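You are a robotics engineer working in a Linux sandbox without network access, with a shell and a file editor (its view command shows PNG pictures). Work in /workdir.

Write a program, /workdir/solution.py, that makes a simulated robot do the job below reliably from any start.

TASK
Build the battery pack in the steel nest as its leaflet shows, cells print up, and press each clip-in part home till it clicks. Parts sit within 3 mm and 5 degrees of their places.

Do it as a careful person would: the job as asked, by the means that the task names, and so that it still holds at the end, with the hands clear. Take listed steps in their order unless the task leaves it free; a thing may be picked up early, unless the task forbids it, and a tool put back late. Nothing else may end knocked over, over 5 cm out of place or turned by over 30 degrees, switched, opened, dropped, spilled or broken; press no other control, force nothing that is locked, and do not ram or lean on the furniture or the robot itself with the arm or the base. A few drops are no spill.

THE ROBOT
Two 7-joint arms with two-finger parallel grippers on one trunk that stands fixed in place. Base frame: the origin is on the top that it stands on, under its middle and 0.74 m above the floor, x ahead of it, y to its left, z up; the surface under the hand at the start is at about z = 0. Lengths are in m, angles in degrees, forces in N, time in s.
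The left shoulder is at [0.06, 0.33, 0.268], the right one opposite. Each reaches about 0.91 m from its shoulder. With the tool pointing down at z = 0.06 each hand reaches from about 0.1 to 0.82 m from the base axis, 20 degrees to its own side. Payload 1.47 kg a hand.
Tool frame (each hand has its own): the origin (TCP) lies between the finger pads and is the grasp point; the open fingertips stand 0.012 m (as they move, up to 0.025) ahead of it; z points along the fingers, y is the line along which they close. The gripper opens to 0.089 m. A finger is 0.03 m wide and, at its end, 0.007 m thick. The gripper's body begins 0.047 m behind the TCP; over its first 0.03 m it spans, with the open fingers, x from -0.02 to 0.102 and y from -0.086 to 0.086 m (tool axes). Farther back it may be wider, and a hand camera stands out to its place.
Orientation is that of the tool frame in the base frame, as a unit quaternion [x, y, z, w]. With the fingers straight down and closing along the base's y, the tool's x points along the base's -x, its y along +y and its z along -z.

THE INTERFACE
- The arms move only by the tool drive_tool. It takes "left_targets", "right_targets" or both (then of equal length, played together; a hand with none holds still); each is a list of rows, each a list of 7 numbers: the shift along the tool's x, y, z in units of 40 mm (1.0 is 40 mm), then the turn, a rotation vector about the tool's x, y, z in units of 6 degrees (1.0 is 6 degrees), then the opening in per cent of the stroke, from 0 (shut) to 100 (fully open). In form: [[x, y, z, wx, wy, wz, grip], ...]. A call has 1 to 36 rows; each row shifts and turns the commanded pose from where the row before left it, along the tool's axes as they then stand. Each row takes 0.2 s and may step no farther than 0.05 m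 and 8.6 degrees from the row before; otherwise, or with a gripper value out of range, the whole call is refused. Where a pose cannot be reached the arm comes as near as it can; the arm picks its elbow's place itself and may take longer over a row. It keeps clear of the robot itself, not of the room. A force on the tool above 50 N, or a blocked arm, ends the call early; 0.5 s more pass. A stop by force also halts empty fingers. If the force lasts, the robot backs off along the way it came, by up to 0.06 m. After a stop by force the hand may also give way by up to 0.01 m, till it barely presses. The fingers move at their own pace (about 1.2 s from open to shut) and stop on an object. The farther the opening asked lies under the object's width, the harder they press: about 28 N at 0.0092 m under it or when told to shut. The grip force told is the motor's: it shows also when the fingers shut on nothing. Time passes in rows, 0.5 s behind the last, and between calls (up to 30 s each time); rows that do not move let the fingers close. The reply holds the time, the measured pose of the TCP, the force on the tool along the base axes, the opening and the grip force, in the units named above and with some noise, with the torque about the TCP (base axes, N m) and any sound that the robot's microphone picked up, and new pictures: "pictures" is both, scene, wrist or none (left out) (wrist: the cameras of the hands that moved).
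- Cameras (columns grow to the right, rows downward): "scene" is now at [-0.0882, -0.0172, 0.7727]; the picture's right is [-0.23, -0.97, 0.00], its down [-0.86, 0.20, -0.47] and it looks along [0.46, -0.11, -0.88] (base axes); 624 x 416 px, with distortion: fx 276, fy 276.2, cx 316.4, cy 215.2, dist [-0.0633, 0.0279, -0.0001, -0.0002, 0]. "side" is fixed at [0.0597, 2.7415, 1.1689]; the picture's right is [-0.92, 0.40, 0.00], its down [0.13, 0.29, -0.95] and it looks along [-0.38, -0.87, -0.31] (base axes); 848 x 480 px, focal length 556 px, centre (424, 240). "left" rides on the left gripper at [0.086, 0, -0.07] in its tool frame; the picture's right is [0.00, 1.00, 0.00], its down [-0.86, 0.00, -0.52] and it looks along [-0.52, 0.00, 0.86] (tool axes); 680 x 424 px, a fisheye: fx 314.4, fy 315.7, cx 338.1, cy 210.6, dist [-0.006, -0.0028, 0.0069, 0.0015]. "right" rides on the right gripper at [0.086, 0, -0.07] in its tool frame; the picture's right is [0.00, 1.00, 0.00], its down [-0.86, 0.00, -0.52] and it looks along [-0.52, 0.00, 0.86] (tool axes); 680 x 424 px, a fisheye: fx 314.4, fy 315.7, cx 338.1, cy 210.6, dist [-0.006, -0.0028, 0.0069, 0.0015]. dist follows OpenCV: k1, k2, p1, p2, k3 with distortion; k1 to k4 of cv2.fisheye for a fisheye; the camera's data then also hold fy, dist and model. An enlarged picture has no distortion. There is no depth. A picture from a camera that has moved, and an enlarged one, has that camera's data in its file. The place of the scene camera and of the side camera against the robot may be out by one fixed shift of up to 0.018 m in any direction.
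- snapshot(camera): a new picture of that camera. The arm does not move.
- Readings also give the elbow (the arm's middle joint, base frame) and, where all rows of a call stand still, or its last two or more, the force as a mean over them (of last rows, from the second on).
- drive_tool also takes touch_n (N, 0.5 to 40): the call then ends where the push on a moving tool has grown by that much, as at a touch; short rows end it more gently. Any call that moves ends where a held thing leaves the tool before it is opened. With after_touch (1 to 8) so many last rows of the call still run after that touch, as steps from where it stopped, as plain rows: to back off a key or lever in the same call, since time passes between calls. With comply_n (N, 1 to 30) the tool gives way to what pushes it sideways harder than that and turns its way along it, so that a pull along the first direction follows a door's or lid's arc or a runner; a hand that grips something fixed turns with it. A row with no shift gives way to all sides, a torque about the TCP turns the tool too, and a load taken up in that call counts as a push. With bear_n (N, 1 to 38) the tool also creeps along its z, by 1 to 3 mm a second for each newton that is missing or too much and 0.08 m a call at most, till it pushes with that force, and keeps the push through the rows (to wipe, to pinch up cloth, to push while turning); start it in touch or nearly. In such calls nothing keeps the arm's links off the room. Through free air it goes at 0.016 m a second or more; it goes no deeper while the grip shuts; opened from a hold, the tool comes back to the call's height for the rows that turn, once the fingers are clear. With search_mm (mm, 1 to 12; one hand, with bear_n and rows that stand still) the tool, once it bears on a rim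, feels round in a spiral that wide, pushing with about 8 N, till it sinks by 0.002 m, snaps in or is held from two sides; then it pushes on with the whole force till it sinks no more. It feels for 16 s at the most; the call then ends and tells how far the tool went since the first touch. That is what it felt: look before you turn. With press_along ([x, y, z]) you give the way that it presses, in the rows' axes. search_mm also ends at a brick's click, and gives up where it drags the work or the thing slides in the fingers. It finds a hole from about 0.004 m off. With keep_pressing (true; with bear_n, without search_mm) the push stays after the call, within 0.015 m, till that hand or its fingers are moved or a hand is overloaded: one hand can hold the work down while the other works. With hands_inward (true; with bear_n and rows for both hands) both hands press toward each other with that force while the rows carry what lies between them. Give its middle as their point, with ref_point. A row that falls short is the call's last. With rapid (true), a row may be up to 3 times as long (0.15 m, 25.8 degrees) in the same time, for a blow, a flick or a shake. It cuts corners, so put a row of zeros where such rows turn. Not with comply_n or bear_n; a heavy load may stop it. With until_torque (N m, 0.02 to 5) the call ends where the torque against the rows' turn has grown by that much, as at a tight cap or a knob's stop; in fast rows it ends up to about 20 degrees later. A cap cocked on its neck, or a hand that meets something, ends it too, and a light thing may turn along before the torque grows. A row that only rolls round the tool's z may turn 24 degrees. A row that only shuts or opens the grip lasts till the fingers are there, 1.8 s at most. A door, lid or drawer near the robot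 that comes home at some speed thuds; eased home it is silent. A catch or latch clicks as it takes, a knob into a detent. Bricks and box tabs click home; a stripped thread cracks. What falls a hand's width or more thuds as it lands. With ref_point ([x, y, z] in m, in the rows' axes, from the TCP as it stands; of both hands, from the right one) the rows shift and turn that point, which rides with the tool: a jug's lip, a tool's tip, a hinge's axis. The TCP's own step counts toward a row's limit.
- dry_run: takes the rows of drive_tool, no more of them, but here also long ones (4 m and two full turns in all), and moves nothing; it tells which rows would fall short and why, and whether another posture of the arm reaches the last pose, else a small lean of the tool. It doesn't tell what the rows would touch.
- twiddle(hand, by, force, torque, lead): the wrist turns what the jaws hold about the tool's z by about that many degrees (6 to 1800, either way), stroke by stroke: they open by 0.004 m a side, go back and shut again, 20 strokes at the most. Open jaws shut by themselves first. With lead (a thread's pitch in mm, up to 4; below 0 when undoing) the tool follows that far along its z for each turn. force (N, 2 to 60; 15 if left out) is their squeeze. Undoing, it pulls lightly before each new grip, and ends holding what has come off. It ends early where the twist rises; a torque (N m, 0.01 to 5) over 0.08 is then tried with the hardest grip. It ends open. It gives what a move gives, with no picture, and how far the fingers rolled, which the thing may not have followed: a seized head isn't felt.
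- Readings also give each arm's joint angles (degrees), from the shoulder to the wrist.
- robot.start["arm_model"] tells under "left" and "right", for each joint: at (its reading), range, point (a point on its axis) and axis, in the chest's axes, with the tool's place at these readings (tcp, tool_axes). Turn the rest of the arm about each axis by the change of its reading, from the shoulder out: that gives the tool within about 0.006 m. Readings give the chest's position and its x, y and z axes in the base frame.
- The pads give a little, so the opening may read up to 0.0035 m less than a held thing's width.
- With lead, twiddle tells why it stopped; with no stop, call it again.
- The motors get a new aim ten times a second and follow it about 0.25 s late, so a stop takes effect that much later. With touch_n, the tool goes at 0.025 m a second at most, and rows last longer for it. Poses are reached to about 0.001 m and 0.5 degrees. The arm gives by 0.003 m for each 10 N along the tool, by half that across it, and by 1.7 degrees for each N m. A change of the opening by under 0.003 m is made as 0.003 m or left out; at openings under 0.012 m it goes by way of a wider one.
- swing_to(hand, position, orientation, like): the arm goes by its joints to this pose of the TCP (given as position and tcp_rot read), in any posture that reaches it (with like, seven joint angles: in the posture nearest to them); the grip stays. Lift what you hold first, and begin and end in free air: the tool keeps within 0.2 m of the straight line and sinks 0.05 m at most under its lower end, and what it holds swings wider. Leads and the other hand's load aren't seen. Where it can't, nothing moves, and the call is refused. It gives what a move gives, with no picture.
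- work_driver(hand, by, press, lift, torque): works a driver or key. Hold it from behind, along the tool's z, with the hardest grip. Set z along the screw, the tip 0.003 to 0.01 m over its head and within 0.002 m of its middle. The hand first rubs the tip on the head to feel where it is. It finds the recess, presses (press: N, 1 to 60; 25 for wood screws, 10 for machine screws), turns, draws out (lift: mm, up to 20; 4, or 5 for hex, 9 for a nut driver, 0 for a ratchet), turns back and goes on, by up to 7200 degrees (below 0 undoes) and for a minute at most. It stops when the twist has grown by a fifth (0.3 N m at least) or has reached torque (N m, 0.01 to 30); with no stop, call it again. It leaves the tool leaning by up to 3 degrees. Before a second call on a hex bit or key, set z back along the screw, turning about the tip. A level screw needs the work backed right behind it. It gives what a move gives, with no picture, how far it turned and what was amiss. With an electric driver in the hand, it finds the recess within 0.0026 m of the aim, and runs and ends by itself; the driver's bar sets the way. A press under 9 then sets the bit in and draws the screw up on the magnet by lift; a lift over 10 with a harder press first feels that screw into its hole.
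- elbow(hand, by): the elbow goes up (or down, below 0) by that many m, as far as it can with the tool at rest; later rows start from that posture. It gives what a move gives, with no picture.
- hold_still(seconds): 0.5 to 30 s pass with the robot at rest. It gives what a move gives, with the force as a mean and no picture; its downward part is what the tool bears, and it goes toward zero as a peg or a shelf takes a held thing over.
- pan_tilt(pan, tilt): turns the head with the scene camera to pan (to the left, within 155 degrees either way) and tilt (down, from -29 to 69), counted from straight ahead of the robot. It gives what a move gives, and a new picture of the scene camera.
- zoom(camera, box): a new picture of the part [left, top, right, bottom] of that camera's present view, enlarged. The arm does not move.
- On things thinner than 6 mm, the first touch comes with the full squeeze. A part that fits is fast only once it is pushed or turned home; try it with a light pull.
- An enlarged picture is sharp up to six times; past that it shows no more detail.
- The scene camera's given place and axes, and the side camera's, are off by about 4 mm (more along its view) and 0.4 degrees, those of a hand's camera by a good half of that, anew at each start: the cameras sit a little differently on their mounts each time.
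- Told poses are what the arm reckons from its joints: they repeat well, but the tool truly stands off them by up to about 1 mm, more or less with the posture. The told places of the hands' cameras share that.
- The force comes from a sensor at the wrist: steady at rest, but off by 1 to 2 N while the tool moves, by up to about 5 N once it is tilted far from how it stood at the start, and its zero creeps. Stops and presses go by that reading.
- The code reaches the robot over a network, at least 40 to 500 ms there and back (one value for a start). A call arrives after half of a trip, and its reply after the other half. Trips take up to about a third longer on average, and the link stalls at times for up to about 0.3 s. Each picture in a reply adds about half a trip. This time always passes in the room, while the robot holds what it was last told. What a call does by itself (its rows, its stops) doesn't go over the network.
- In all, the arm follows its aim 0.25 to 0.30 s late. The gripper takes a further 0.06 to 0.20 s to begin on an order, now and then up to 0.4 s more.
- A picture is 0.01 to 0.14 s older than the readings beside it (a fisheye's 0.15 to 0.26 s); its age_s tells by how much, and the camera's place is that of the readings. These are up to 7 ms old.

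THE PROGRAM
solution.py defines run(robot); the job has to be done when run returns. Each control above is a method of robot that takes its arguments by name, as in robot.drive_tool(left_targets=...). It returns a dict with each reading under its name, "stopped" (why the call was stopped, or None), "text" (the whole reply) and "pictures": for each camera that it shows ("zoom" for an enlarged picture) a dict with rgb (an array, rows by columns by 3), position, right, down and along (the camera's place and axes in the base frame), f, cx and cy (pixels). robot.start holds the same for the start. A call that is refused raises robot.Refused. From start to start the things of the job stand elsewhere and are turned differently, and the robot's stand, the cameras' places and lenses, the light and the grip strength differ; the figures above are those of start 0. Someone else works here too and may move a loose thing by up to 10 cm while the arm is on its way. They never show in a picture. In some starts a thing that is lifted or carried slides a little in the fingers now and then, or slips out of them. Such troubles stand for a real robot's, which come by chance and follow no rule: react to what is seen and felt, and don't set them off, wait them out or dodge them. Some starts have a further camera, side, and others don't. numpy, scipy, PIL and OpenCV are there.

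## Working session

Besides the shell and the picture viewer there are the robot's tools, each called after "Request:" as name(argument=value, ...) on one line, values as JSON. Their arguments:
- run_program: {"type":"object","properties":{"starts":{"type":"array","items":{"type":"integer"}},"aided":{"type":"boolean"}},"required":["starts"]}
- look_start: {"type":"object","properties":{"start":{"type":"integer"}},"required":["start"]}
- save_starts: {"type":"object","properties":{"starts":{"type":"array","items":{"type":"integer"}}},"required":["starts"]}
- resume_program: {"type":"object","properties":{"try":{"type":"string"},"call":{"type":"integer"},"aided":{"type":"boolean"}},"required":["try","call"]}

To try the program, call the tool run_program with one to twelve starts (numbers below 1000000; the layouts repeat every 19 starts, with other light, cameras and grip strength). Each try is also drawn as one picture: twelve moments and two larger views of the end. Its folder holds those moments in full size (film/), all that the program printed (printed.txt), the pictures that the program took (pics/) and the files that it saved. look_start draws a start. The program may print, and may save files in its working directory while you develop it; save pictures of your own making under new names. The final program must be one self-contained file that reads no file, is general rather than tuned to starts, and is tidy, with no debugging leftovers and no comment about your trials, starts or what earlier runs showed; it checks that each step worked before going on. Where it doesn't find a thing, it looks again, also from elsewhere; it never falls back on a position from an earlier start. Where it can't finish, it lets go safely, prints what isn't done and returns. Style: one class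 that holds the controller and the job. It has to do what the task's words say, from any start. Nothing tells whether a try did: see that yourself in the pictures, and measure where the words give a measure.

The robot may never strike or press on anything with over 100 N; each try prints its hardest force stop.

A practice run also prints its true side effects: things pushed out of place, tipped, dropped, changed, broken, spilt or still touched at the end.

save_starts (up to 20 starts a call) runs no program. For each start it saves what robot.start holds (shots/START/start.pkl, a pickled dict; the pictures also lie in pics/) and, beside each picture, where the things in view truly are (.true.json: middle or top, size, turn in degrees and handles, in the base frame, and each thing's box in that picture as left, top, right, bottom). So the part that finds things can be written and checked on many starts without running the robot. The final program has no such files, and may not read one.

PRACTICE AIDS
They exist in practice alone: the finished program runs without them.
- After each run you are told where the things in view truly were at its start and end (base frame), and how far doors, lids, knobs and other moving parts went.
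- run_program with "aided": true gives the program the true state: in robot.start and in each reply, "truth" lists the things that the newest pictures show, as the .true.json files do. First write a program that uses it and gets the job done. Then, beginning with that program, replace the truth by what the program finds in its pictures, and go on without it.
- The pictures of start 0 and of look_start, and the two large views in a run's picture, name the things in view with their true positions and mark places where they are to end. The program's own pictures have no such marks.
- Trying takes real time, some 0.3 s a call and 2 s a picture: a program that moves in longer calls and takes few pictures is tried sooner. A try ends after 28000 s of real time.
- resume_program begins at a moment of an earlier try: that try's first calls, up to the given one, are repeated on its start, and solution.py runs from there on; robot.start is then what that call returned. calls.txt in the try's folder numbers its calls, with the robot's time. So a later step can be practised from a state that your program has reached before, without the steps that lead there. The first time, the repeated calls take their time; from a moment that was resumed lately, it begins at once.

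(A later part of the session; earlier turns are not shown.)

Request:
run_program(starts=[160,161,162,163,164,165,166,167,168,169,170,177])

```text
start 160: the program ran to its end; ended at 2084 s after 1049 calls; force stops 0; side effects: none; picture: runs/048_start160/film.png
truly, at the start (base frame, m): pack chassis middle [0.279, 0.216, 0.022], turned 118.0 degrees; pack cell middle [0.02, -0.196, 0.005], turned -86.0 degrees; spacer pad middle [0.403, -0.12, 0.01], turned 152.0 degrees; pack cell middle [0.299, -0.241, 0.013], turned -90.0 degrees; protection board middle [0.447, -0.24, 0.021], turned -90.0 degrees; tab bridge middle [0.094, -0.121, 0.005], turned 172.0 degrees; terminal block middle [0.331, -0.349, 0.014], turned -134.0 degrees; fuse middle [0.385, -0.359, 0.011], turned -105.0 degrees; pack cover middle [0.419, 0.088, 0.023], turned -114.0 degrees; terminal cap middle [0.427, -0.308, 0.014], turned -54.0 degrees; pack leaflet middle [0.618, -0.179, 0.133], turned -88.0 degrees; new anvil middle [0.365, 0.25, 0.019], turned -90.0 degrees; pack kit board middle [0.335, -0.08, 0.008], turned -90.0 degrees; assembly nest middle [0.27, -0.08, 0.018], turned -90.0 degrees; anvil holder middle [0.365, 0.25, 0.005], turned -90.0 degrees; stop bar middle [0.293, 0.4, 0.096], turned -90.0 degrees
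truly, at the end (base frame, m): pack chassis middle [0.271, -0.079, 0.038], turned -90.0 degrees; pack cell middle [0.271, -0.054, 0.051], turned -90.0 degrees; spacer pad middle [0.271, -0.051, 0.043], turned 90.0 degrees; pack cell middle [0.271, -0.054, 0.036], turned -90.0 degrees; protection board middle [0.271, -0.127, 0.039], turned -90.0 degrees; tab bridge middle [0.271, -0.101, 0.043], turned -90.0 degrees; terminal block middle [0.271, -0.135, 0.053], turned -90.0 degrees; fuse middle [0.271, -0.118, 0.047], turned 90.0 degrees; pack cover middle [0.271, -0.079, 0.046], turned -90.0 degrees; terminal cap middle [0.271, -0.135, 0.068], turned -90.0 degrees; folded work t-shirt middle [0.124, -0.829, 0.029], turned -89.0 degrees; work t-shirt middle [0.134, -0.544, 0.046], its own corners (two of the hem, then the upper outer ends) [[0.092, -0.641, 0.002], [0.11, -0.61, 0.002], [0.173, -0.641, 0.031], [0.16, -0.639, 0.004]], the middle of its top edge [0.156, -0.485, 0.079], 12% lying open; folded work t-shirt middle [0.141, -0.824, 0.009], turned -91.0 degrees; stop bar middle [0.293, 0.4, 0.096], turned -90.0 degrees; upper die shoe middle [0.287, 0.4, 0.073], turned -90.0 degrees; knurled nut middle [0.242, 0.4, 0.055], turned -90.0 degrees
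The spacer pad has slipped out of the fingers.
The tab bridge has slipped out of the fingers.
The pack is built.

start 161: the program ran to its end; ended at 2044 s after 1040 calls; force stops 0; side effects: none; picture: runs/048_start161/film.png
truly, at the start (base frame, m): pack chassis middle [0.26, -0.136, 0.023], turned -74.0 degrees; pack cell middle [0.046, -0.575, 0.005], turned -12.0 degrees; spacer pad middle [0.362, -0.578, 0.016], turned 1.0 degrees; pack cell middle [0.299, -0.541, 0.013], turned -90.0 degrees; protection board middle [0.447, -0.54, 0.021], turned -90.0 degrees; tab bridge middle [0.031, -0.445, 0.005], turned -16.0 degrees; terminal block middle [0.394, -0.674, 0.006], turned 171.0 degrees; fuse middle [0.338, -0.651, 0.011], turned 6.0 degrees; pack cover middle [0.443, -0.365, 0.023], turned -120.0 degrees; terminal cap middle [0.473, -0.691, 0.006], turned -84.0 degrees; new anvil middle [0.365, -0.05, 0.019], turned -90.0 degrees; anvil holder middle [0.365, -0.05, 0.005], turned -90.0 degrees; die leaflet middle [0.604, 0.1, 0.133], turned -90.0 degrees; stop bar middle [0.293, 0.1, 0.096], turned -90.0 degrees; upper die shoe middle [0.287, 0.1, 0.073], turned -90.0 degrees; work t-shirt middle [0.134, -0.844, 0.046], its own corners (two of the hem, then the upper outer ends) [[0.092, -0.941, 0.002], [0.11, -0.91, 0.002], [0.173, -0.941, 0.031], [0.16, -0.939, 0.004]], the middle of its top edge [0.156, -0.785, 0.079], 12% lying open
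truly, at the end (base frame, m): pack chassis middle [0.272, -0.381, 0.038], turned -90.0 degrees; pack cell middle [0.271, -0.356, 0.051], turned -90.0 degrees; spacer pad middle [0.272, -0.353, 0.043], turned 90.0 degrees; pack cell middle [0.272, -0.356, 0.036], turned -90.0 degrees; protection board middle [0.272, -0.429, 0.039], turned -90.0 degrees; tab bridge middle [0.272, -0.403, 0.043], turned -90.0 degrees; terminal block middle [0.272, -0.437, 0.052], turned -90.0 degrees; pack cover middle [0.272, -0.381, 0.046], turned -90.0 degrees; terminal cap middle [0.272, -0.437, 0.068], turned 90.0 degrees; work t-shirt middle [0.134, -0.844, 0.046], its own corners (two of the hem, then the upper outer ends) [[0.092, -0.941, 0.002], [0.11, -0.91, 0.002], [0.173, -0.941, 0.031], [0.16, -0.939, 0.004]], the middle of its top edge [0.156, -0.785, 0.079], 12% lying open
The spacer pad has slipped out of the fingers.
The pack is built.

start 162: the program ran to its end; ended at 1669 s after 985 calls; force stops 0; side effects: none; picture: runs/048_start162/film.png
truly, at the start (base frame, m): pack chassis middle [0.384, 0.18, 0.023], turned -170.0 degrees; pack cell middle [0.048, -0.168, 0.005], turned 33.0 degrees; spacer pad middle [0.46, -0.107, 0.01], turned 63.0 degrees; pack cell middle [0.299, -0.241, 0.013], turned -90.0 degrees; protection board middle [0.447, -0.24, 0.021], turned -90.0 degrees; tab bridge middle [0.168, -0.186, 0.005], turned -85.0 degrees; terminal block middle [0.422, -0.369, 0.01], turned -90.0 degrees; fuse middle [0.173, -0.068, 0.003], turned 167.0 degrees; pack cover middle [0.415, 0.031, 0.023], turned -55.0 degrees; terminal cap middle [0.484, -0.309, 0.014], turned -173.0 degrees; pack leaflet middle [0.645, -0.049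, 0.133], turned -94.0 degrees; new anvil middle [0.365, 0.25, 0.019], turned -90.0 degrees; pack kit board middle [0.335, -0.08, 0.008], turned -90.0 degrees; anvil holder middle [0.365, 0.25, 0.005], turned -90.0 degrees; assembly nest middle [0.27, -0.08, 0.018], turned -90.0 degrees; die leaflet middle [0.604, 0.4, 0.133], turned -90.0 degrees
truly, at the end (base frame, m): pack chassis middle [0.271, -0.079, 0.038], turned -90.0 degrees; pack cell middle [0.271, -0.054, 0.051], turned -90.0 degrees; spacer pad middle [0.271, -0.05, 0.043], turned 90.0 degrees; pack cell middle [0.272, -0.054, 0.036], turned -90.0 degrees; protection board middle [0.271, -0.127, 0.039], turned -90.0 degrees; tab bridge middle [0.271, -0.101, 0.043], turned -90.0 degrees; terminal block middle [0.271, -0.135, 0.053], turned 90.0 degrees; fuse middle [0.271, -0.118, 0.047], turned 89.0 degrees; pack cover middle [0.271, -0.079, 0.046], turned -90.0 degrees; terminal cap middle [0.271, -0.135, 0.068], turned -90.0 degrees; folded work t-shirt middle [0.124, -0.829, 0.029], turned -89.0 degrees; work t-shirt middle [0.134, -0.544, 0.046], its own corners (two of the hem, then the upper outer ends) [[0.092, -0.641, 0.002], [0.11, -0.61, 0.002], [0.173, -0.641, 0.031], [0.16, -0.639, 0.004]], the middle of its top edge [0.156, -0.485, 0.079], 12% lying open; folded work t-shirt middle [0.141, -0.824, 0.009], turned -91.0 degrees; stop bar middle [0.293, 0.4, 0.096], turned -90.0 degrees; upper die shoe middle [0.287, 0.4, 0.073], turned -90.0 degrees; knurled nut middle [0.242, 0.4, 0.055], turned -90.0 degrees
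The pack is built.

start 163: the program ran to its end; ended at 1725 s after 886 calls; force stops 0; side effects: none; picture: runs/048_start163/film.png
truly, at the start (base frame, m): pack chassis middle [0.175, 0.036, 0.022], turned 12.0 degrees; pack cell middle [0.213, -0.339, 0.013], turned 85.0 degrees; spacer pad middle [0.416, -0.087, 0.01], turned -168.0 degrees; pack cell middle [0.301, -0.276, 0.013], turned 40.0 degrees; protection board middle [0.447, -0.29, 0.021], turned -90.0 degrees; tab bridge middle [0.129, -0.225, 0.005], turned 174.0 degrees; terminal block middle [0.367, -0.38, 0.025], turned -90.0 degrees; fuse middle [0.493, -0.391, 0.007], turned -25.0 degrees; pack cover middle [0.369, 0.094, 0.023], turned 83.0 degrees; terminal cap middle [0.457, -0.416, 0.011], turned 34.0 degrees; pack leaflet middle [0.657, -0.123, 0.133], turned -86.0 degrees; pack kit board middle [0.335, -0.13, 0.008], turned -90.0 degrees; new anvil middle [0.365, 0.2, 0.019], turned -90.0 degrees; assembly nest middle [0.27, -0.13, 0.018], turned -90.0 degrees; anvil holder middle [0.365, 0.2, 0.005], turned -90.0 degrees; die leaflet middle [0.604, 0.35, 0.133], turned -90.0 degrees
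truly, at the end (base frame, m): pack chassis middle [0.272, -0.129, 0.038], turned -90.0 degrees; pack cell middle [0.271, -0.104, 0.036], turned -90.0 degrees; spacer pad middle [0.271, -0.101, 0.043], turned -90.0 degrees; pack cell middle [0.272, -0.104, 0.051], turned -90.0 degrees; protection board middle [0.272, -0.177, 0.039], turned -90.0 degrees; tab bridge middle [0.272, -0.151, 0.043], turned -90.0 degrees; terminal block middle [0.272, -0.185, 0.053], turned -90.0 degrees; fuse middle [0.272, -0.168, 0.047], turned -91.0 degrees; pack cover middle [0.272, -0.129, 0.046], turned -90.0 degrees; terminal cap middle [0.272, -0.185, 0.068], turned -90.0 degrees; work t-shirt middle [0.134, -0.594, 0.046], its own corners (two of the hem, then the upper outer ends) [[0.092, -0.691, 0.002], [0.11, -0.66, 0.002], [0.174, -0.691, 0.031], [0.16, -0.689, 0.004]], the middle of its top edge [0.156, -0.535, 0.079], 12% lying open; folded work t-shirt middle [0.124, -0.879, 0.029], turned -89.0 degrees; folded work t-shirt middle [0.141, -0.874, 0.009], turned -91.0 degrees
The fuse has slipped out of the fingers.
The pack is built.

start 164: the program ran to its end; ended at 810 s after 399 calls; force stops 0; side effects: none; picture: runs/048_start164/film.png
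truly, at the start (base frame, m): pack chassis middle [0.233, 0.085, 0.023], turned -4.0 degrees; pack cell middle [0.149, -0.25, 0.009], turned 138.0 degrees; spacer pad middle [0.457, -0.054, 0.01], turned -7.0 degrees; pack cell middle [0.299, -0.241, 0.013], turned -90.0 degrees; protection board middle [0.447, -0.24, 0.021], turned -90.0 degrees; tab bridge middle [0.172, -0.368, 0.009], turned -109.0 degrees; terminal block middle [0.304, -0.368, 0.011], turned -90.0 degrees; fuse middle [0.383, -0.352, 0.011], turned -30.0 degrees; pack cover middle [0.413, 0.105, 0.023], turned -13.0 degrees; terminal cap middle [0.496, -0.357, 0.01], turned -134.0 degrees; pack kit board middle [0.335, -0.08, 0.008], turned -90.0 degrees; new anvil middle [0.365, 0.25, 0.019], turned -90.0 degrees; assembly nest middle [0.27, -0.08, 0.018], turned -90.0 degrees; anvil holder middle [0.365, 0.25, 0.005], turned -90.0 degrees; pack leaflet middle [0.658, -0.152, 0.133], turned -87.0 degrees; stop bar middle [0.293, 0.4, 0.096], turned -90.0 degrees
truly, at the end (base frame, m): pack chassis middle [0.27, -0.08, 0.038], turned -90.0 degrees; pack cell middle [0.27, -0.056, 0.051], turned -90.0 degrees; spacer pad middle [0.271, -0.052, 0.043], turned -90.0 degrees; pack cell middle [0.27, -0.055, 0.036], turned -90.0 degrees; protection board middle [0.27, -0.128, 0.039], turned -90.0 degrees; tab bridge middle [0.142, -0.368, 0.005], turned -116.0 degrees; terminal block middle [0.304, -0.368, 0.011], turned -90.0 degrees; fuse middle [0.383, -0.352, 0.011], turned -30.0 degrees; pack cover middle [0.413, 0.105, 0.023], turned -13.0 degrees; terminal cap middle [0.496, -0.357, 0.01], turned -134.0 degrees; folded work t-shirt middle [0.124, -0.829, 0.029], turned -89.0 degrees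; work t-shirt middle [0.134, -0.544, 0.046], its own corners (two of the hem, then the upper outer ends) [[0.092, -0.641, 0.002], [0.11, -0.61, 0.002], [0.173, -0.641, 0.031], [0.16, -0.639, 0.004]], the middle of its top edge [0.156, -0.485, 0.079], 12% lying open; folded work t-shirt middle [0.141, -0.824, 0.009], turned -91.0 degrees; stop bar middle [0.293, 0.4, 0.096], turned -90.0 degrees; upper die shoe middle [0.287, 0.4, 0.073], turned -90.0 degrees; knurled nut middle [0.242, 0.4, 0.055], turned -90.0 degrees
Not done: tab bridge, terminal block, fuse, cover, terminal cap

start 165: the program ran to its end; ended at 1562 s after 857 calls; force stops 0; side effects: none; picture: runs/048_start165/film.png
truly, at the start (base frame, m): pack chassis middle [0.253, 0.069, 0.023], turned -166.0 degrees; pack cell middle [0.174, -0.157, 0.011], turned 126.0 degrees; spacer pad middle [0.414, -0.059, 0.01], turned 52.0 degrees; pack cell middle [0.299, -0.241, 0.013], turned -90.0 degrees; protection board middle [0.447, -0.24, 0.021], turned -90.0 degrees; tab bridge middle [0.264, -0.329, 0.013], turned 77.0 degrees; terminal block middle [0.325, -0.356, 0.014], turned -101.0 degrees; fuse middle [0.394, -0.366, 0.008], turned -95.0 degrees; pack cover middle [0.426, 0.143, 0.023], turned 78.0 degrees; terminal cap middle [0.466, -0.349, 0.014], turned -73.0 degrees; pack kit board middle [0.335, -0.08, 0.008], turned -90.0 degrees; assembly nest middle [0.27, -0.08, 0.018], turned -90.0 degrees; new anvil middle [0.365, 0.25, 0.019], turned -90.0 degrees; pack leaflet middle [0.644, -0.104, 0.133], turned -98.0 degrees; anvil holder middle [0.365, 0.25, 0.005], turned -90.0 degrees; stop bar middle [0.293, 0.4, 0.096], turned -90.0 degrees
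truly, at the end (base frame, m): pack chassis middle [0.271, -0.079, 0.038], turned -90.0 degrees; pack cell middle [0.271, -0.054, 0.051], turned -90.0 degrees; spacer pad middle [0.272, -0.05, 0.043], turned 90.0 degrees; pack cell middle [0.272, -0.054, 0.036], turned -90.0 degrees; protection board middle [0.271, -0.127, 0.039], turned -90.0 degrees; tab bridge middle [0.271, -0.101, 0.043], turned -89.0 degrees; terminal block middle [0.271, -0.135, 0.053], turned -90.0 degrees; fuse middle [0.271, -0.118, 0.047], turned 90.0 degrees; pack cover middle [0.271, -0.079, 0.046], turned -90.0 degrees; terminal cap middle [0.271, -0.135, 0.068], turned -90.0 degrees; folded work t-shirt middle [0.124, -0.829, 0.029], turned -89.0 degrees; work t-shirt middle [0.134, -0.544, 0.046], its own corners (two of the hem, then the upper outer ends) [[0.092, -0.641, 0.002], [0.11, -0.61, 0.002], [0.174, -0.641, 0.031], [0.16, -0.639, 0.004]], the middle of its top edge [0.156, -0.485, 0.079], 12% lying open; folded work t-shirt middle [0.141, -0.824, 0.009], turned -91.0 degrees; stop bar middle [0.293, 0.4, 0.096], turned -90.0 degrees; upper die shoe middle [0.287, 0.4, 0.073], turned -90.0 degrees; knurled nut middle [0.242, 0.4, 0.055], turned -90.0 degrees
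The cover has slipped out of the fingers.
The pack is built.

start 166: the program ran to its end; ended at 1767 s after 876 calls; force stops 1, the hardest at 50 N; side effects: none; picture: runs/048_start166/film.png
truly, at the start (base frame, m): pack chassis middle [0.263, 0.21, 0.022], turned 52.0 degrees; pack cell middle [0.185, -0.233, 0.013], turned 37.0 degrees; spacer pad middle [0.395, -0.143, 0.01], turned 78.0 degrees; pack cell middle [0.299, -0.241, 0.013], turned -90.0 degrees; protection board middle [0.447, -0.24, 0.021], turned -90.0 degrees; tab bridge middle [0.199, -0.401, 0.005], turned 153.0 degrees; terminal block middle [0.328, -0.332, 0.014], turned -156.0 degrees; fuse middle [0.351, -0.365, 0.007], turned -90.0 degrees; pack cover middle [0.405, 0.009, 0.023], turned 62.0 degrees; terminal cap middle [0.475, -0.342, 0.014], turned 21.0 degrees; pack leaflet middle [0.65, -0.11, 0.133], turned -83.0 degrees; pack kit board middle [0.335, -0.08, 0.008], turned -90.0 degrees; assembly nest middle [0.27, -0.08, 0.018], turned -90.0 degrees; new anvil middle [0.365, 0.25, 0.019], turned -90.0 degrees; anvil holder middle [0.365, 0.25, 0.005], turned -90.0 degrees; die leaflet middle [0.604, 0.4, 0.133], turned -90.0 degrees
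truly, at the end (base frame, m): pack chassis middle [0.271, -0.079, 0.038], turned -90.0 degrees; pack cell middle [0.272, -0.054, 0.051], turned -90.0 degrees; spacer pad middle [0.271, -0.05, 0.043], turned 90.0 degrees; pack cell middle [0.271, -0.054, 0.036], turned -90.0 degrees; protection board middle [0.271, -0.127, 0.039], turned -90.0 degrees; tab bridge middle [0.271, -0.101, 0.043], turned -90.0 degrees; terminal block middle [0.271, -0.135, 0.053], turned 90.0 degrees; fuse middle [0.271, -0.117, 0.047], turned 88.0 degrees; pack cover middle [0.271, -0.079, 0.046], turned -90.0 degrees; terminal cap middle [0.271, -0.135, 0.068], turned 90.0 degrees; folded work t-shirt middle [0.124, -0.829, 0.029], turned -89.0 degrees; work t-shirt middle [0.134, -0.544, 0.046], its own corners (two of the hem, then the upper outer ends) [[0.092, -0.641, 0.002], [0.11, -0.61, 0.002], [0.174, -0.641, 0.031], [0.16, -0.639, 0.004]], the middle of its top edge [0.156, -0.485, 0.079], 12% lying open; folded work t-shirt middle [0.141, -0.824, 0.009], turned -91.0 degrees; stop bar middle [0.293, 0.4, 0.096], turned -90.0 degrees; upper die shoe middle [0.287, 0.4, 0.073], turned -90.0 degrees; knurled nut middle [0.242, 0.4, 0.055], turned -90.0 degrees
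The fuse has slipped out of the fingers.
The pack is built.

start 167: the program ran to its end; ended at 1433 s after 821 calls; force stops 0; side effects: none; picture: runs/048_start167/film.png
truly, at the start (base frame, m): pack chassis middle [0.233, -0.012, 0.023], turned -108.0 degrees; pack cell middle [0.151, -0.473, 0.01], turned -146.0 degrees; spacer pad middle [0.376, -0.352, 0.01], turned -179.0 degrees; pack cell middle [0.299, -0.441, 0.013], turned -90.0 degrees; protection board middle [0.447, -0.44, 0.021], turned -90.0 degrees; tab bridge middle [0.099, -0.583, 0.005], turned -107.0 degrees; terminal block middle [0.426, -0.515, 0.014], turned 163.0 degrees; fuse middle [0.301, -0.511, 0.011], turned -138.0 degrees; pack cover middle [0.428, -0.194, 0.023], turned -115.0 degrees; terminal cap middle [0.301, -0.554, 0.014], turned -85.0 degrees; new anvil middle [0.365, 0.05, 0.019], turned -90.0 degrees; anvil holder middle [0.365, 0.05, 0.005], turned -90.0 degrees; work t-shirt middle [0.134, -0.744, 0.046], its own corners (two of the hem, then the upper outer ends) [[0.092, -0.841, 0.002], [0.11, -0.81, 0.002], [0.174, -0.841, 0.031], [0.16, -0.839, 0.004]], the middle of its top edge [0.156, -0.685, 0.079], 12% lying open; die leaflet middle [0.604, 0.2, 0.133], turned -90.0 degrees; stop bar middle [0.293, 0.2, 0.096], turned -90.0 degrees; upper die shoe middle [0.287, 0.2, 0.073], turned -90.0 degrees
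truly, at the end (base frame, m): pack chassis middle [0.271, -0.279, 0.038], turned -90.0 degrees; pack cell middle [0.271, -0.254, 0.051], turned -91.0 degrees; spacer pad middle [0.271, -0.251, 0.043], turned -90.0 degrees; pack cell middle [0.271, -0.254, 0.036], turned -90.0 degrees; protection board middle [0.271, -0.327, 0.039], turned -90.0 degrees; terminal block middle [0.271, -0.335, 0.053], turned -90.0 degrees; fuse middle [0.271, -0.318, 0.047], turned 90.0 degrees; pack cover middle [0.271, -0.279, 0.046], turned -90.0 degrees; terminal cap middle [0.271, -0.335, 0.068], turned -90.0 degrees; work t-shirt middle [0.134, -0.744, 0.046], its own corners (two of the hem, then the upper outer ends) [[0.092, -0.841, 0.002], [0.11, -0.81, 0.002], [0.174, -0.841, 0.031], [0.16, -0.839, 0.004]], the middle of its top edge [0.156, -0.685, 0.079], 12% lying open; folded work t-shirt middle [0.124, -1.029, 0.029], turned -89.0 degrees; folded work t-shirt middle [0.141, -1.024, 0.009], turned -91.0 degrees
The pack is built.

start 168: the program ran to its end; ended at 1524 s after 886 calls; force stops 0; side effects: none; picture: runs/048_start168/film.png
truly, at the start (base frame, m): pack chassis middle [0.246, 0.18, 0.023], turned 47.0 degrees; pack cell middle [0.16, -0.122, 0.01], turned -148.0 degrees; spacer pad middle [0.37, -0.209, 0.018], turned 83.0 degrees; pack cell middle [0.299, -0.241, 0.013], turned -90.0 degrees; protection board middle [0.447, -0.24, 0.021], turned -90.0 degrees; tab bridge middle [0.259, -0.33, 0.013], turned -135.0 degrees; terminal block middle [0.367, -0.33, 0.025], turned -90.0 degrees; fuse middle [0.429, -0.307, 0.011], turned 84.0 degrees; pack cover middle [0.456, -0.034, 0.023], turned -114.0 degrees; terminal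 cap middle [0.422, -0.355, 0.014], turned -25.0 degrees; work t-shirt middle [0.134, -0.544, 0.046], its own corners (two of the hem, then the upper outer ends) [[0.092, -0.641, 0.002], [0.11, -0.61, 0.002], [0.173, -0.641, 0.031], [0.16, -0.639, 0.004]], the middle of its top edge [0.156, -0.485, 0.079], 12% lying open; folded work t-shirt middle [0.124, -0.829, 0.029], turned -89.0 degrees; folded work t-shirt middle [0.141, -0.824, 0.009], turned -91.0 degrees; pack kit board middle [0.335, -0.08, 0.008], turned -90.0 degrees; assembly nest middle [0.27, -0.08, 0.018], turned -90.0 degrees; new anvil middle [0.365, 0.25, 0.019], turned -90.0 degrees
truly, at the end (base frame, m): pack chassis middle [0.271, -0.079, 0.038], turned -90.0 degrees; pack cell middle [0.271, -0.054, 0.051], turned -90.0 degrees; spacer pad middle [0.271, -0.051, 0.043], turned 90.0 degrees; pack cell middle [0.271, -0.054, 0.036], turned -90.0 degrees; protection board middle [0.272, -0.127, 0.039], turned -90.0 degrees; tab bridge middle [0.271, -0.101, 0.043], turned -90.0 degrees; terminal block middle [0.272, -0.135, 0.053], turned -90.0 degrees; fuse middle [0.272, -0.118, 0.047], turned 90.0 degrees; pack cover middle [0.271, -0.079, 0.046], turned -90.0 degrees; terminal cap middle [0.272, -0.135, 0.068], turned 90.0 degrees; folded work t-shirt middle [0.124, -0.829, 0.029], turned -89.0 degrees; work t-shirt middle [0.134, -0.544, 0.046], its own corners (two of the hem, then the upper outer ends) [[0.092, -0.641, 0.002], [0.11, -0.61, 0.002], [0.173, -0.641, 0.031], [0.16, -0.639, 0.004]], the middle of its top edge [0.156, -0.485, 0.079], 12% lying open; folded work t-shirt middle [0.141, -0.824, 0.009], turned -91.0 degrees; stop bar middle [0.293, 0.4, 0.096], turned -90.0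 degrees; upper die shoe middle [0.287, 0.4, 0.073], turned -90.0 degrees; knurled nut middle [0.242, 0.4, 0.055], turned -90.0 degrees
The cover has slipped out of the fingers.
The pack is built.

start 169: the program ran to its end; ended at 2126 s after 1159 calls; force stops 0; side effects: none; picture: runs/048_start169/film.png
truly, at the start (base frame, m): pack chassis middle [0.177, -0.005, 0.022], turned 33.0 degrees; pack cell middle [0.108, -0.468, 0.005], turned -131.0 degrees; spacer pad middle [0.433, -0.265, 0.01], turned 45.0 degrees; pack cell middle [0.299, -0.341, 0.013], turned -90.0 degrees; protection board middle [0.447, -0.34, 0.021], turned -90.0 degrees; tab bridge middle [0.062, -0.221, 0.005], turned 30.0 degrees; terminal block middle [0.313, -0.406, 0.014], turned -156.0 degrees; fuse middle [0.398, -0.463, 0.009], turned -90.0 degrees; pack cover middle [0.34, 0.025, 0.023], turned -90.0 degrees; terminal cap middle [0.34, -0.469, 0.011], turned -117.0 degrees; work t-shirt middle [0.134, -0.644, 0.046], its own corners (two of the hem, then the upper outer ends) [[0.092, -0.741, 0.002], [0.11, -0.71, 0.002], [0.173, -0.741, 0.031], [0.16, -0.739, 0.004]], the middle of its top edge [0.156, -0.585, 0.079], 12% lying open; folded work t-shirt middle [0.124, -0.929, 0.029], turned -89.0 degrees; folded work t-shirt middle [0.141, -0.924, 0.009], turned -91.0 degrees; pack kit board middle [0.335, -0.18, 0.008], turned -90.0 degrees; assembly nest middle [0.27, -0.18, 0.018], turned -90.0 degrees; new anvil middle [0.365, 0.15, 0.019], turned -90.0 degrees
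truly, at the end (base frame, m): pack chassis middle [0.271, -0.179, 0.038], turned -90.0 degrees; pack cell middle [0.272, -0.155, 0.051], turned -90.0 degrees; spacer pad middle [0.272, -0.151, 0.043], turned 90.0 degrees; pack cell middle [0.271, -0.155, 0.036], turned -90.0 degrees; protection board middle [0.271, -0.227, 0.039], turned -90.0 degrees; tab bridge middle [0.271, -0.202, 0.043], turned -89.0 degrees; terminal block middle [0.272, -0.235, 0.053], turned -90.0 degrees; fuse middle [0.271, -0.218, 0.047], turned 90.0 degrees; pack cover middle [0.271, -0.179, 0.046], turned -90.0 degrees; terminal cap middle [0.272, -0.235, 0.068], turned -90.0 degrees; work t-shirt middle [0.134, -0.644, 0.046], its own corners (two of the hem, then the upper outer ends) [[0.092, -0.741, 0.002], [0.11, -0.71, 0.002], [0.173, -0.741, 0.031], [0.16, -0.739, 0.004]], the middle of its top edge [0.156, -0.585, 0.079], 12% lying open; folded work t-shirt middle [0.124, -0.929, 0.029], turned -89.0 degrees; folded work t-shirt middle [0.141, -0.924, 0.009], turned -91.0 degrees
The spacer pad has slipped out of the fingers.
The cell has slipped out of the fingers.
The cell has slipped out of the fingers.
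The tab bridge has slipped out of the fingers.
The pack is built.

start 170: the program ran to its end; ended at 1664 s after 831 calls; force stops 0; side effects: none; picture: runs/048_start170/film.png
truly, at the start (base frame, m): pack chassis middle [0.293, -0.074, 0.023], turned 9.0 degrees; pack cell middle [0.197, -0.455, 0.013], turned -57.0 degrees; spacer pad middle [0.431, -0.149, 0.01], turned 161.0 degrees; pack cell middle [0.299, -0.441, 0.013], turned -90.0 degrees; protection board middle [0.447, -0.44, 0.021], turned -90.0 degrees; tab bridge middle [0.062, -0.479, 0.005], turned 96.0 degrees; terminal block middle [0.179, -0.304, 0.011], turned -179.0 degrees; fuse middle [0.326, -0.56, 0.011], turned -109.0 degrees; pack cover middle [0.404, -0.31, 0.023], turned 49.0 degrees; terminal cap middle [0.418, -0.556, 0.014], turned -44.0 degrees; work t-shirt middle [0.134, -0.744, 0.046], its own corners (two of the hem, then the upper outer ends) [[0.092, -0.841, 0.002], [0.11, -0.81, 0.002], [0.174, -0.841, 0.031], [0.16, -0.839, 0.004]], the middle of its top edge [0.156, -0.685, 0.079], 12% lying open; new anvil middle [0.365, 0.05, 0.019], turned -90.0 degrees; die leaflet middle [0.604, 0.2, 0.133], turned -90.0 degrees; anvil holder middle [0.365, 0.05, 0.005], turned -90.0 degrees; stop bar middle [0.293, 0.2, 0.096], turned -90.0 degrees; folded work t-shirt middle [0.124, -1.029, 0.029], turned -89.0 degrees
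truly, at the end (base frame, m): pack chassis middle [0.271, -0.28, 0.038], turned -90.0 degrees; pack cell middle [0.271, -0.254, 0.051], turned -90.0 degrees; spacer pad middle [0.272, -0.251, 0.043], turned 90.0 degrees; pack cell middle [0.272, -0.254, 0.036], turned -90.0 degrees; protection board middle [0.272, -0.328, 0.039], turned -90.0 degrees; terminal block middle [0.272, -0.336, 0.053], turned -90.0 degrees; fuse middle [0.272, -0.319, 0.048], turned 90.0 degrees; pack cover middle [0.271, -0.28, 0.046], turned -90.0 degrees; terminal cap middle [0.272, -0.336, 0.068], turned -90.0 degrees; work t-shirt middle [0.134, -0.744, 0.046], its own corners (two of the hem, then the upper outer ends) [[0.092, -0.841, 0.002], [0.11, -0.81, 0.002], [0.174, -0.841, 0.03], [0.16, -0.839, 0.004]], the middle of its top edge [0.156, -0.685, 0.079], 12% lying open; folded work t-shirt middle [0.124, -1.029, 0.029], turned -89.0 degrees; folded work t-shirt middle [0.141, -1.024, 0.009], turned -91.0 degrees
The cover has slipped out of the fingers.
The pack is built.

start 177: the program ran to its end; ended at 3936 s after 7014 calls; force stops 0; side effects: none; picture: runs/048_start177/film.png
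truly, at the start (base frame, m): pack chassis middle [0.164, 0.087, 0.023], turned 77.0 degrees; pack cell middle [0.165, -0.26, 0.013], turned -15.0 degrees; spacer pad middle [0.38, -0.221, 0.01], turned 89.0 degrees; pack cell middle [0.296, -0.426, 0.01], turned -170.0 degrees; protection board middle [0.397, -0.29, 0.021], turned -90.0 degrees; tab bridge middle [0.14, -0.392, 0.013], turned 168.0 degrees; terminal block middle [0.379, -0.421, 0.011], turned -90.0 degrees; fuse middle [0.278, -0.371, 0.011], turned -142.0 degrees; pack cover middle [0.332, -0.017, 0.023], turned -91.0 degrees; terminal cap middle [0.426, -0.417, 0.011], turned -40.0 degrees; pack leaflet middle [0.582, -0.202, 0.133], turned -87.0 degrees; pack kit board middle [0.285, -0.13, 0.008], turned -90.0 degrees; assembly nest middle [0.22, -0.13, 0.018], turned -90.0 degrees; work t-shirt middle [0.084, -0.594, 0.046], its own corners (two of the hem, then the upper outer ends) [[0.042, -0.691, 0.002], [0.06, -0.66, 0.002], [0.123, -0.691, 0.031], [0.11, -0.689, 0.004]], the middle of its top edge [0.106, -0.535, 0.079], 12% lying open; new anvil middle [0.315, 0.2, 0.019], turned -90.0 degrees; anvil holder middle [0.315, 0.2, 0.005], turned -90.0 degrees
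truly, at the end (base frame, m): pack chassis middle [0.22, -0.13, 0.038], turned -90.0 degrees; pack cell middle [0.221, -0.104, 0.051], turned -90.0 degrees; spacer pad middle [0.221, -0.102, 0.043], turned 90.0 degrees; pack cell middle [0.221, -0.104, 0.036], turned -90.0 degrees; protection board middle [0.22, -0.178, 0.039], turned -90.0 degrees; tab bridge middle [0.22, -0.152, 0.044], turned -89.0 degrees; terminal block middle [0.379, -0.422, 0.011], turned -90.0 degrees; fuse middle [0.278, -0.371, 0.011], turned -142.0 degrees; pack cover middle [0.332, -0.017, 0.023], turned -91.0 degrees; terminal cap middle [0.428, -0.417, 0.011], turned -44.0 degrees; assembly nest middle [0.22, -0.13, 0.018], turned -90.0 degrees; pack kit board middle [0.285, -0.13, 0.008], turned -90.0 degrees; pack leaflet middle [0.582, -0.202, 0.133], turned -87.0 degrees; new anvil middle [0.315, 0.2, 0.019], turned -90.0 degrees; anvil holder middle [0.315, 0.2, 0.005], turned -90.0 degrees; burnt anvil middle [0.335, 0.47, 0.014], turned -90.0 degrees
Not done: tab bridge, terminal block, fuse, cover, terminal cap
```

```bash
cd /workdir/runs; tail -n +330 048_start164/calls.txt | awk '{printf "%s:%s ", $1, substr($4,1,5)}'; echo; echo; awk '{print $4}' 048_start177/calls.txt | sort | uniq -c; sed -n 380,700p 048_start177/calls.txt | awk '{printf "%s%s ", (NR%10==1? "["$1"]":""), substr($4,1,3)}'; ls 048_start177/pics | wc -l
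```

```text
330:drive 331:hold_ 332:zoom 333:drive 334:dry_r 335:dry_r 336:dry_r 337:drive 338:dry_r 339:dry_r 340:dry_r 341:drive 342:hold_ 343:zoom 344:drive 345:dry_r 346:drive 347:hold_ 348:zoom 349:dry_r 350:drive 351:hold_ 352:zoom 353:dry_r 354:drive 355:hold_ 356:zoom 357:dry_r 358:drive 359:hold_ 360:zoom 361:dry_r 362:drive 363:drive 364:hold_ 365:zoom 366:dry_r 367:drive 368:hold_ 369:zoom 370:dry_r 371:drive 372:hold_ 373:zoom 374:dry_r 375:drive 376:hold_ 377:zoom 378:dry_r 379:drive 380:hold_ 381:zoom 382:dry_r 383:drive 384:hold_ 385:zoom 386:dry_r 387:drive 388:hold_ 389:zoom 390:dry_r 391:drive 392:hold_ 393:zoom 394:dry_r 395:drive 396:hold_ 397:zoom 398:dry_r 399:drive 

   1859 drive_tool
   4874 dry_run
     20 elbow
    125 hold_still
      3 swing_to
    125 zoom
[380]zoo dry dri hol zoo dry dri hol zoo dry [390]dri dri hol zoo dry dri hol zoo dry dri [400]hol zoo dry dri hol zoo dri dry dry dry [410]dry dri dry dry dri dry dry dri dry dri [420]hol zoo dri dry dri hol zoo dry dri hol [430]zoo dry dri elb hol zoo dry dri hol zoo [440]dry dri dri hol zoo dry dri hol zoo dry [450]dri hol zoo dry dri hol zoo dri dry dry [460]dri dry dry dri dry dry dri dry dri elb [470]hol zoo dri dri dri dri dri dri hol zoo [480]dry dri dri dry dry dri dri dri elb elb [490]dry dri elb dry dry elb dry dri dry dri [500]dri dri dri dry dry dry dri elb dry dri [510]dri dri dry dry dry dri dry dri dry dry [520]dry dri dry dri dry dry dry dri dry dri [530]dry dri dri elb dri dri dri dri dry dry [540]dry dri dry dri hol zoo dry dri hol zoo [550]dry dri dri hol zoo dry dri hol zoo dry [560]dri dri hol zoo dry dri hol zoo dry dri [570]hol zoo dry dri hol zoo dry dri hol zoo [580]dry dri hol zoo dry dri dri elb hol zoo [590]elb dry dri hol zoo dry dri hol zoo dry [600]dri hol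 zoo dry dri hol zoo dry dri dri [610]hol zoo dry dri hol zoo dry dri hol zoo [620]dri dry dry dri dry dry dry dry dry dri [630]dry dri swi dry dri dry dri hol zoo dry [640]dri elb hol zoo elb dry dri hol zoo dry [650]dri hol zoo dry dri hol zoo dry dri dri [660]hol zoo dry dri hol zoo dry dri hol zoo [670]dri dry dry dri dry dry dry dry dry dri [680]dry dri swi dry dri hol zoo dri dri dri [690]dri dri dri dri dri dri dri dri dri dri [700]dri 258
```

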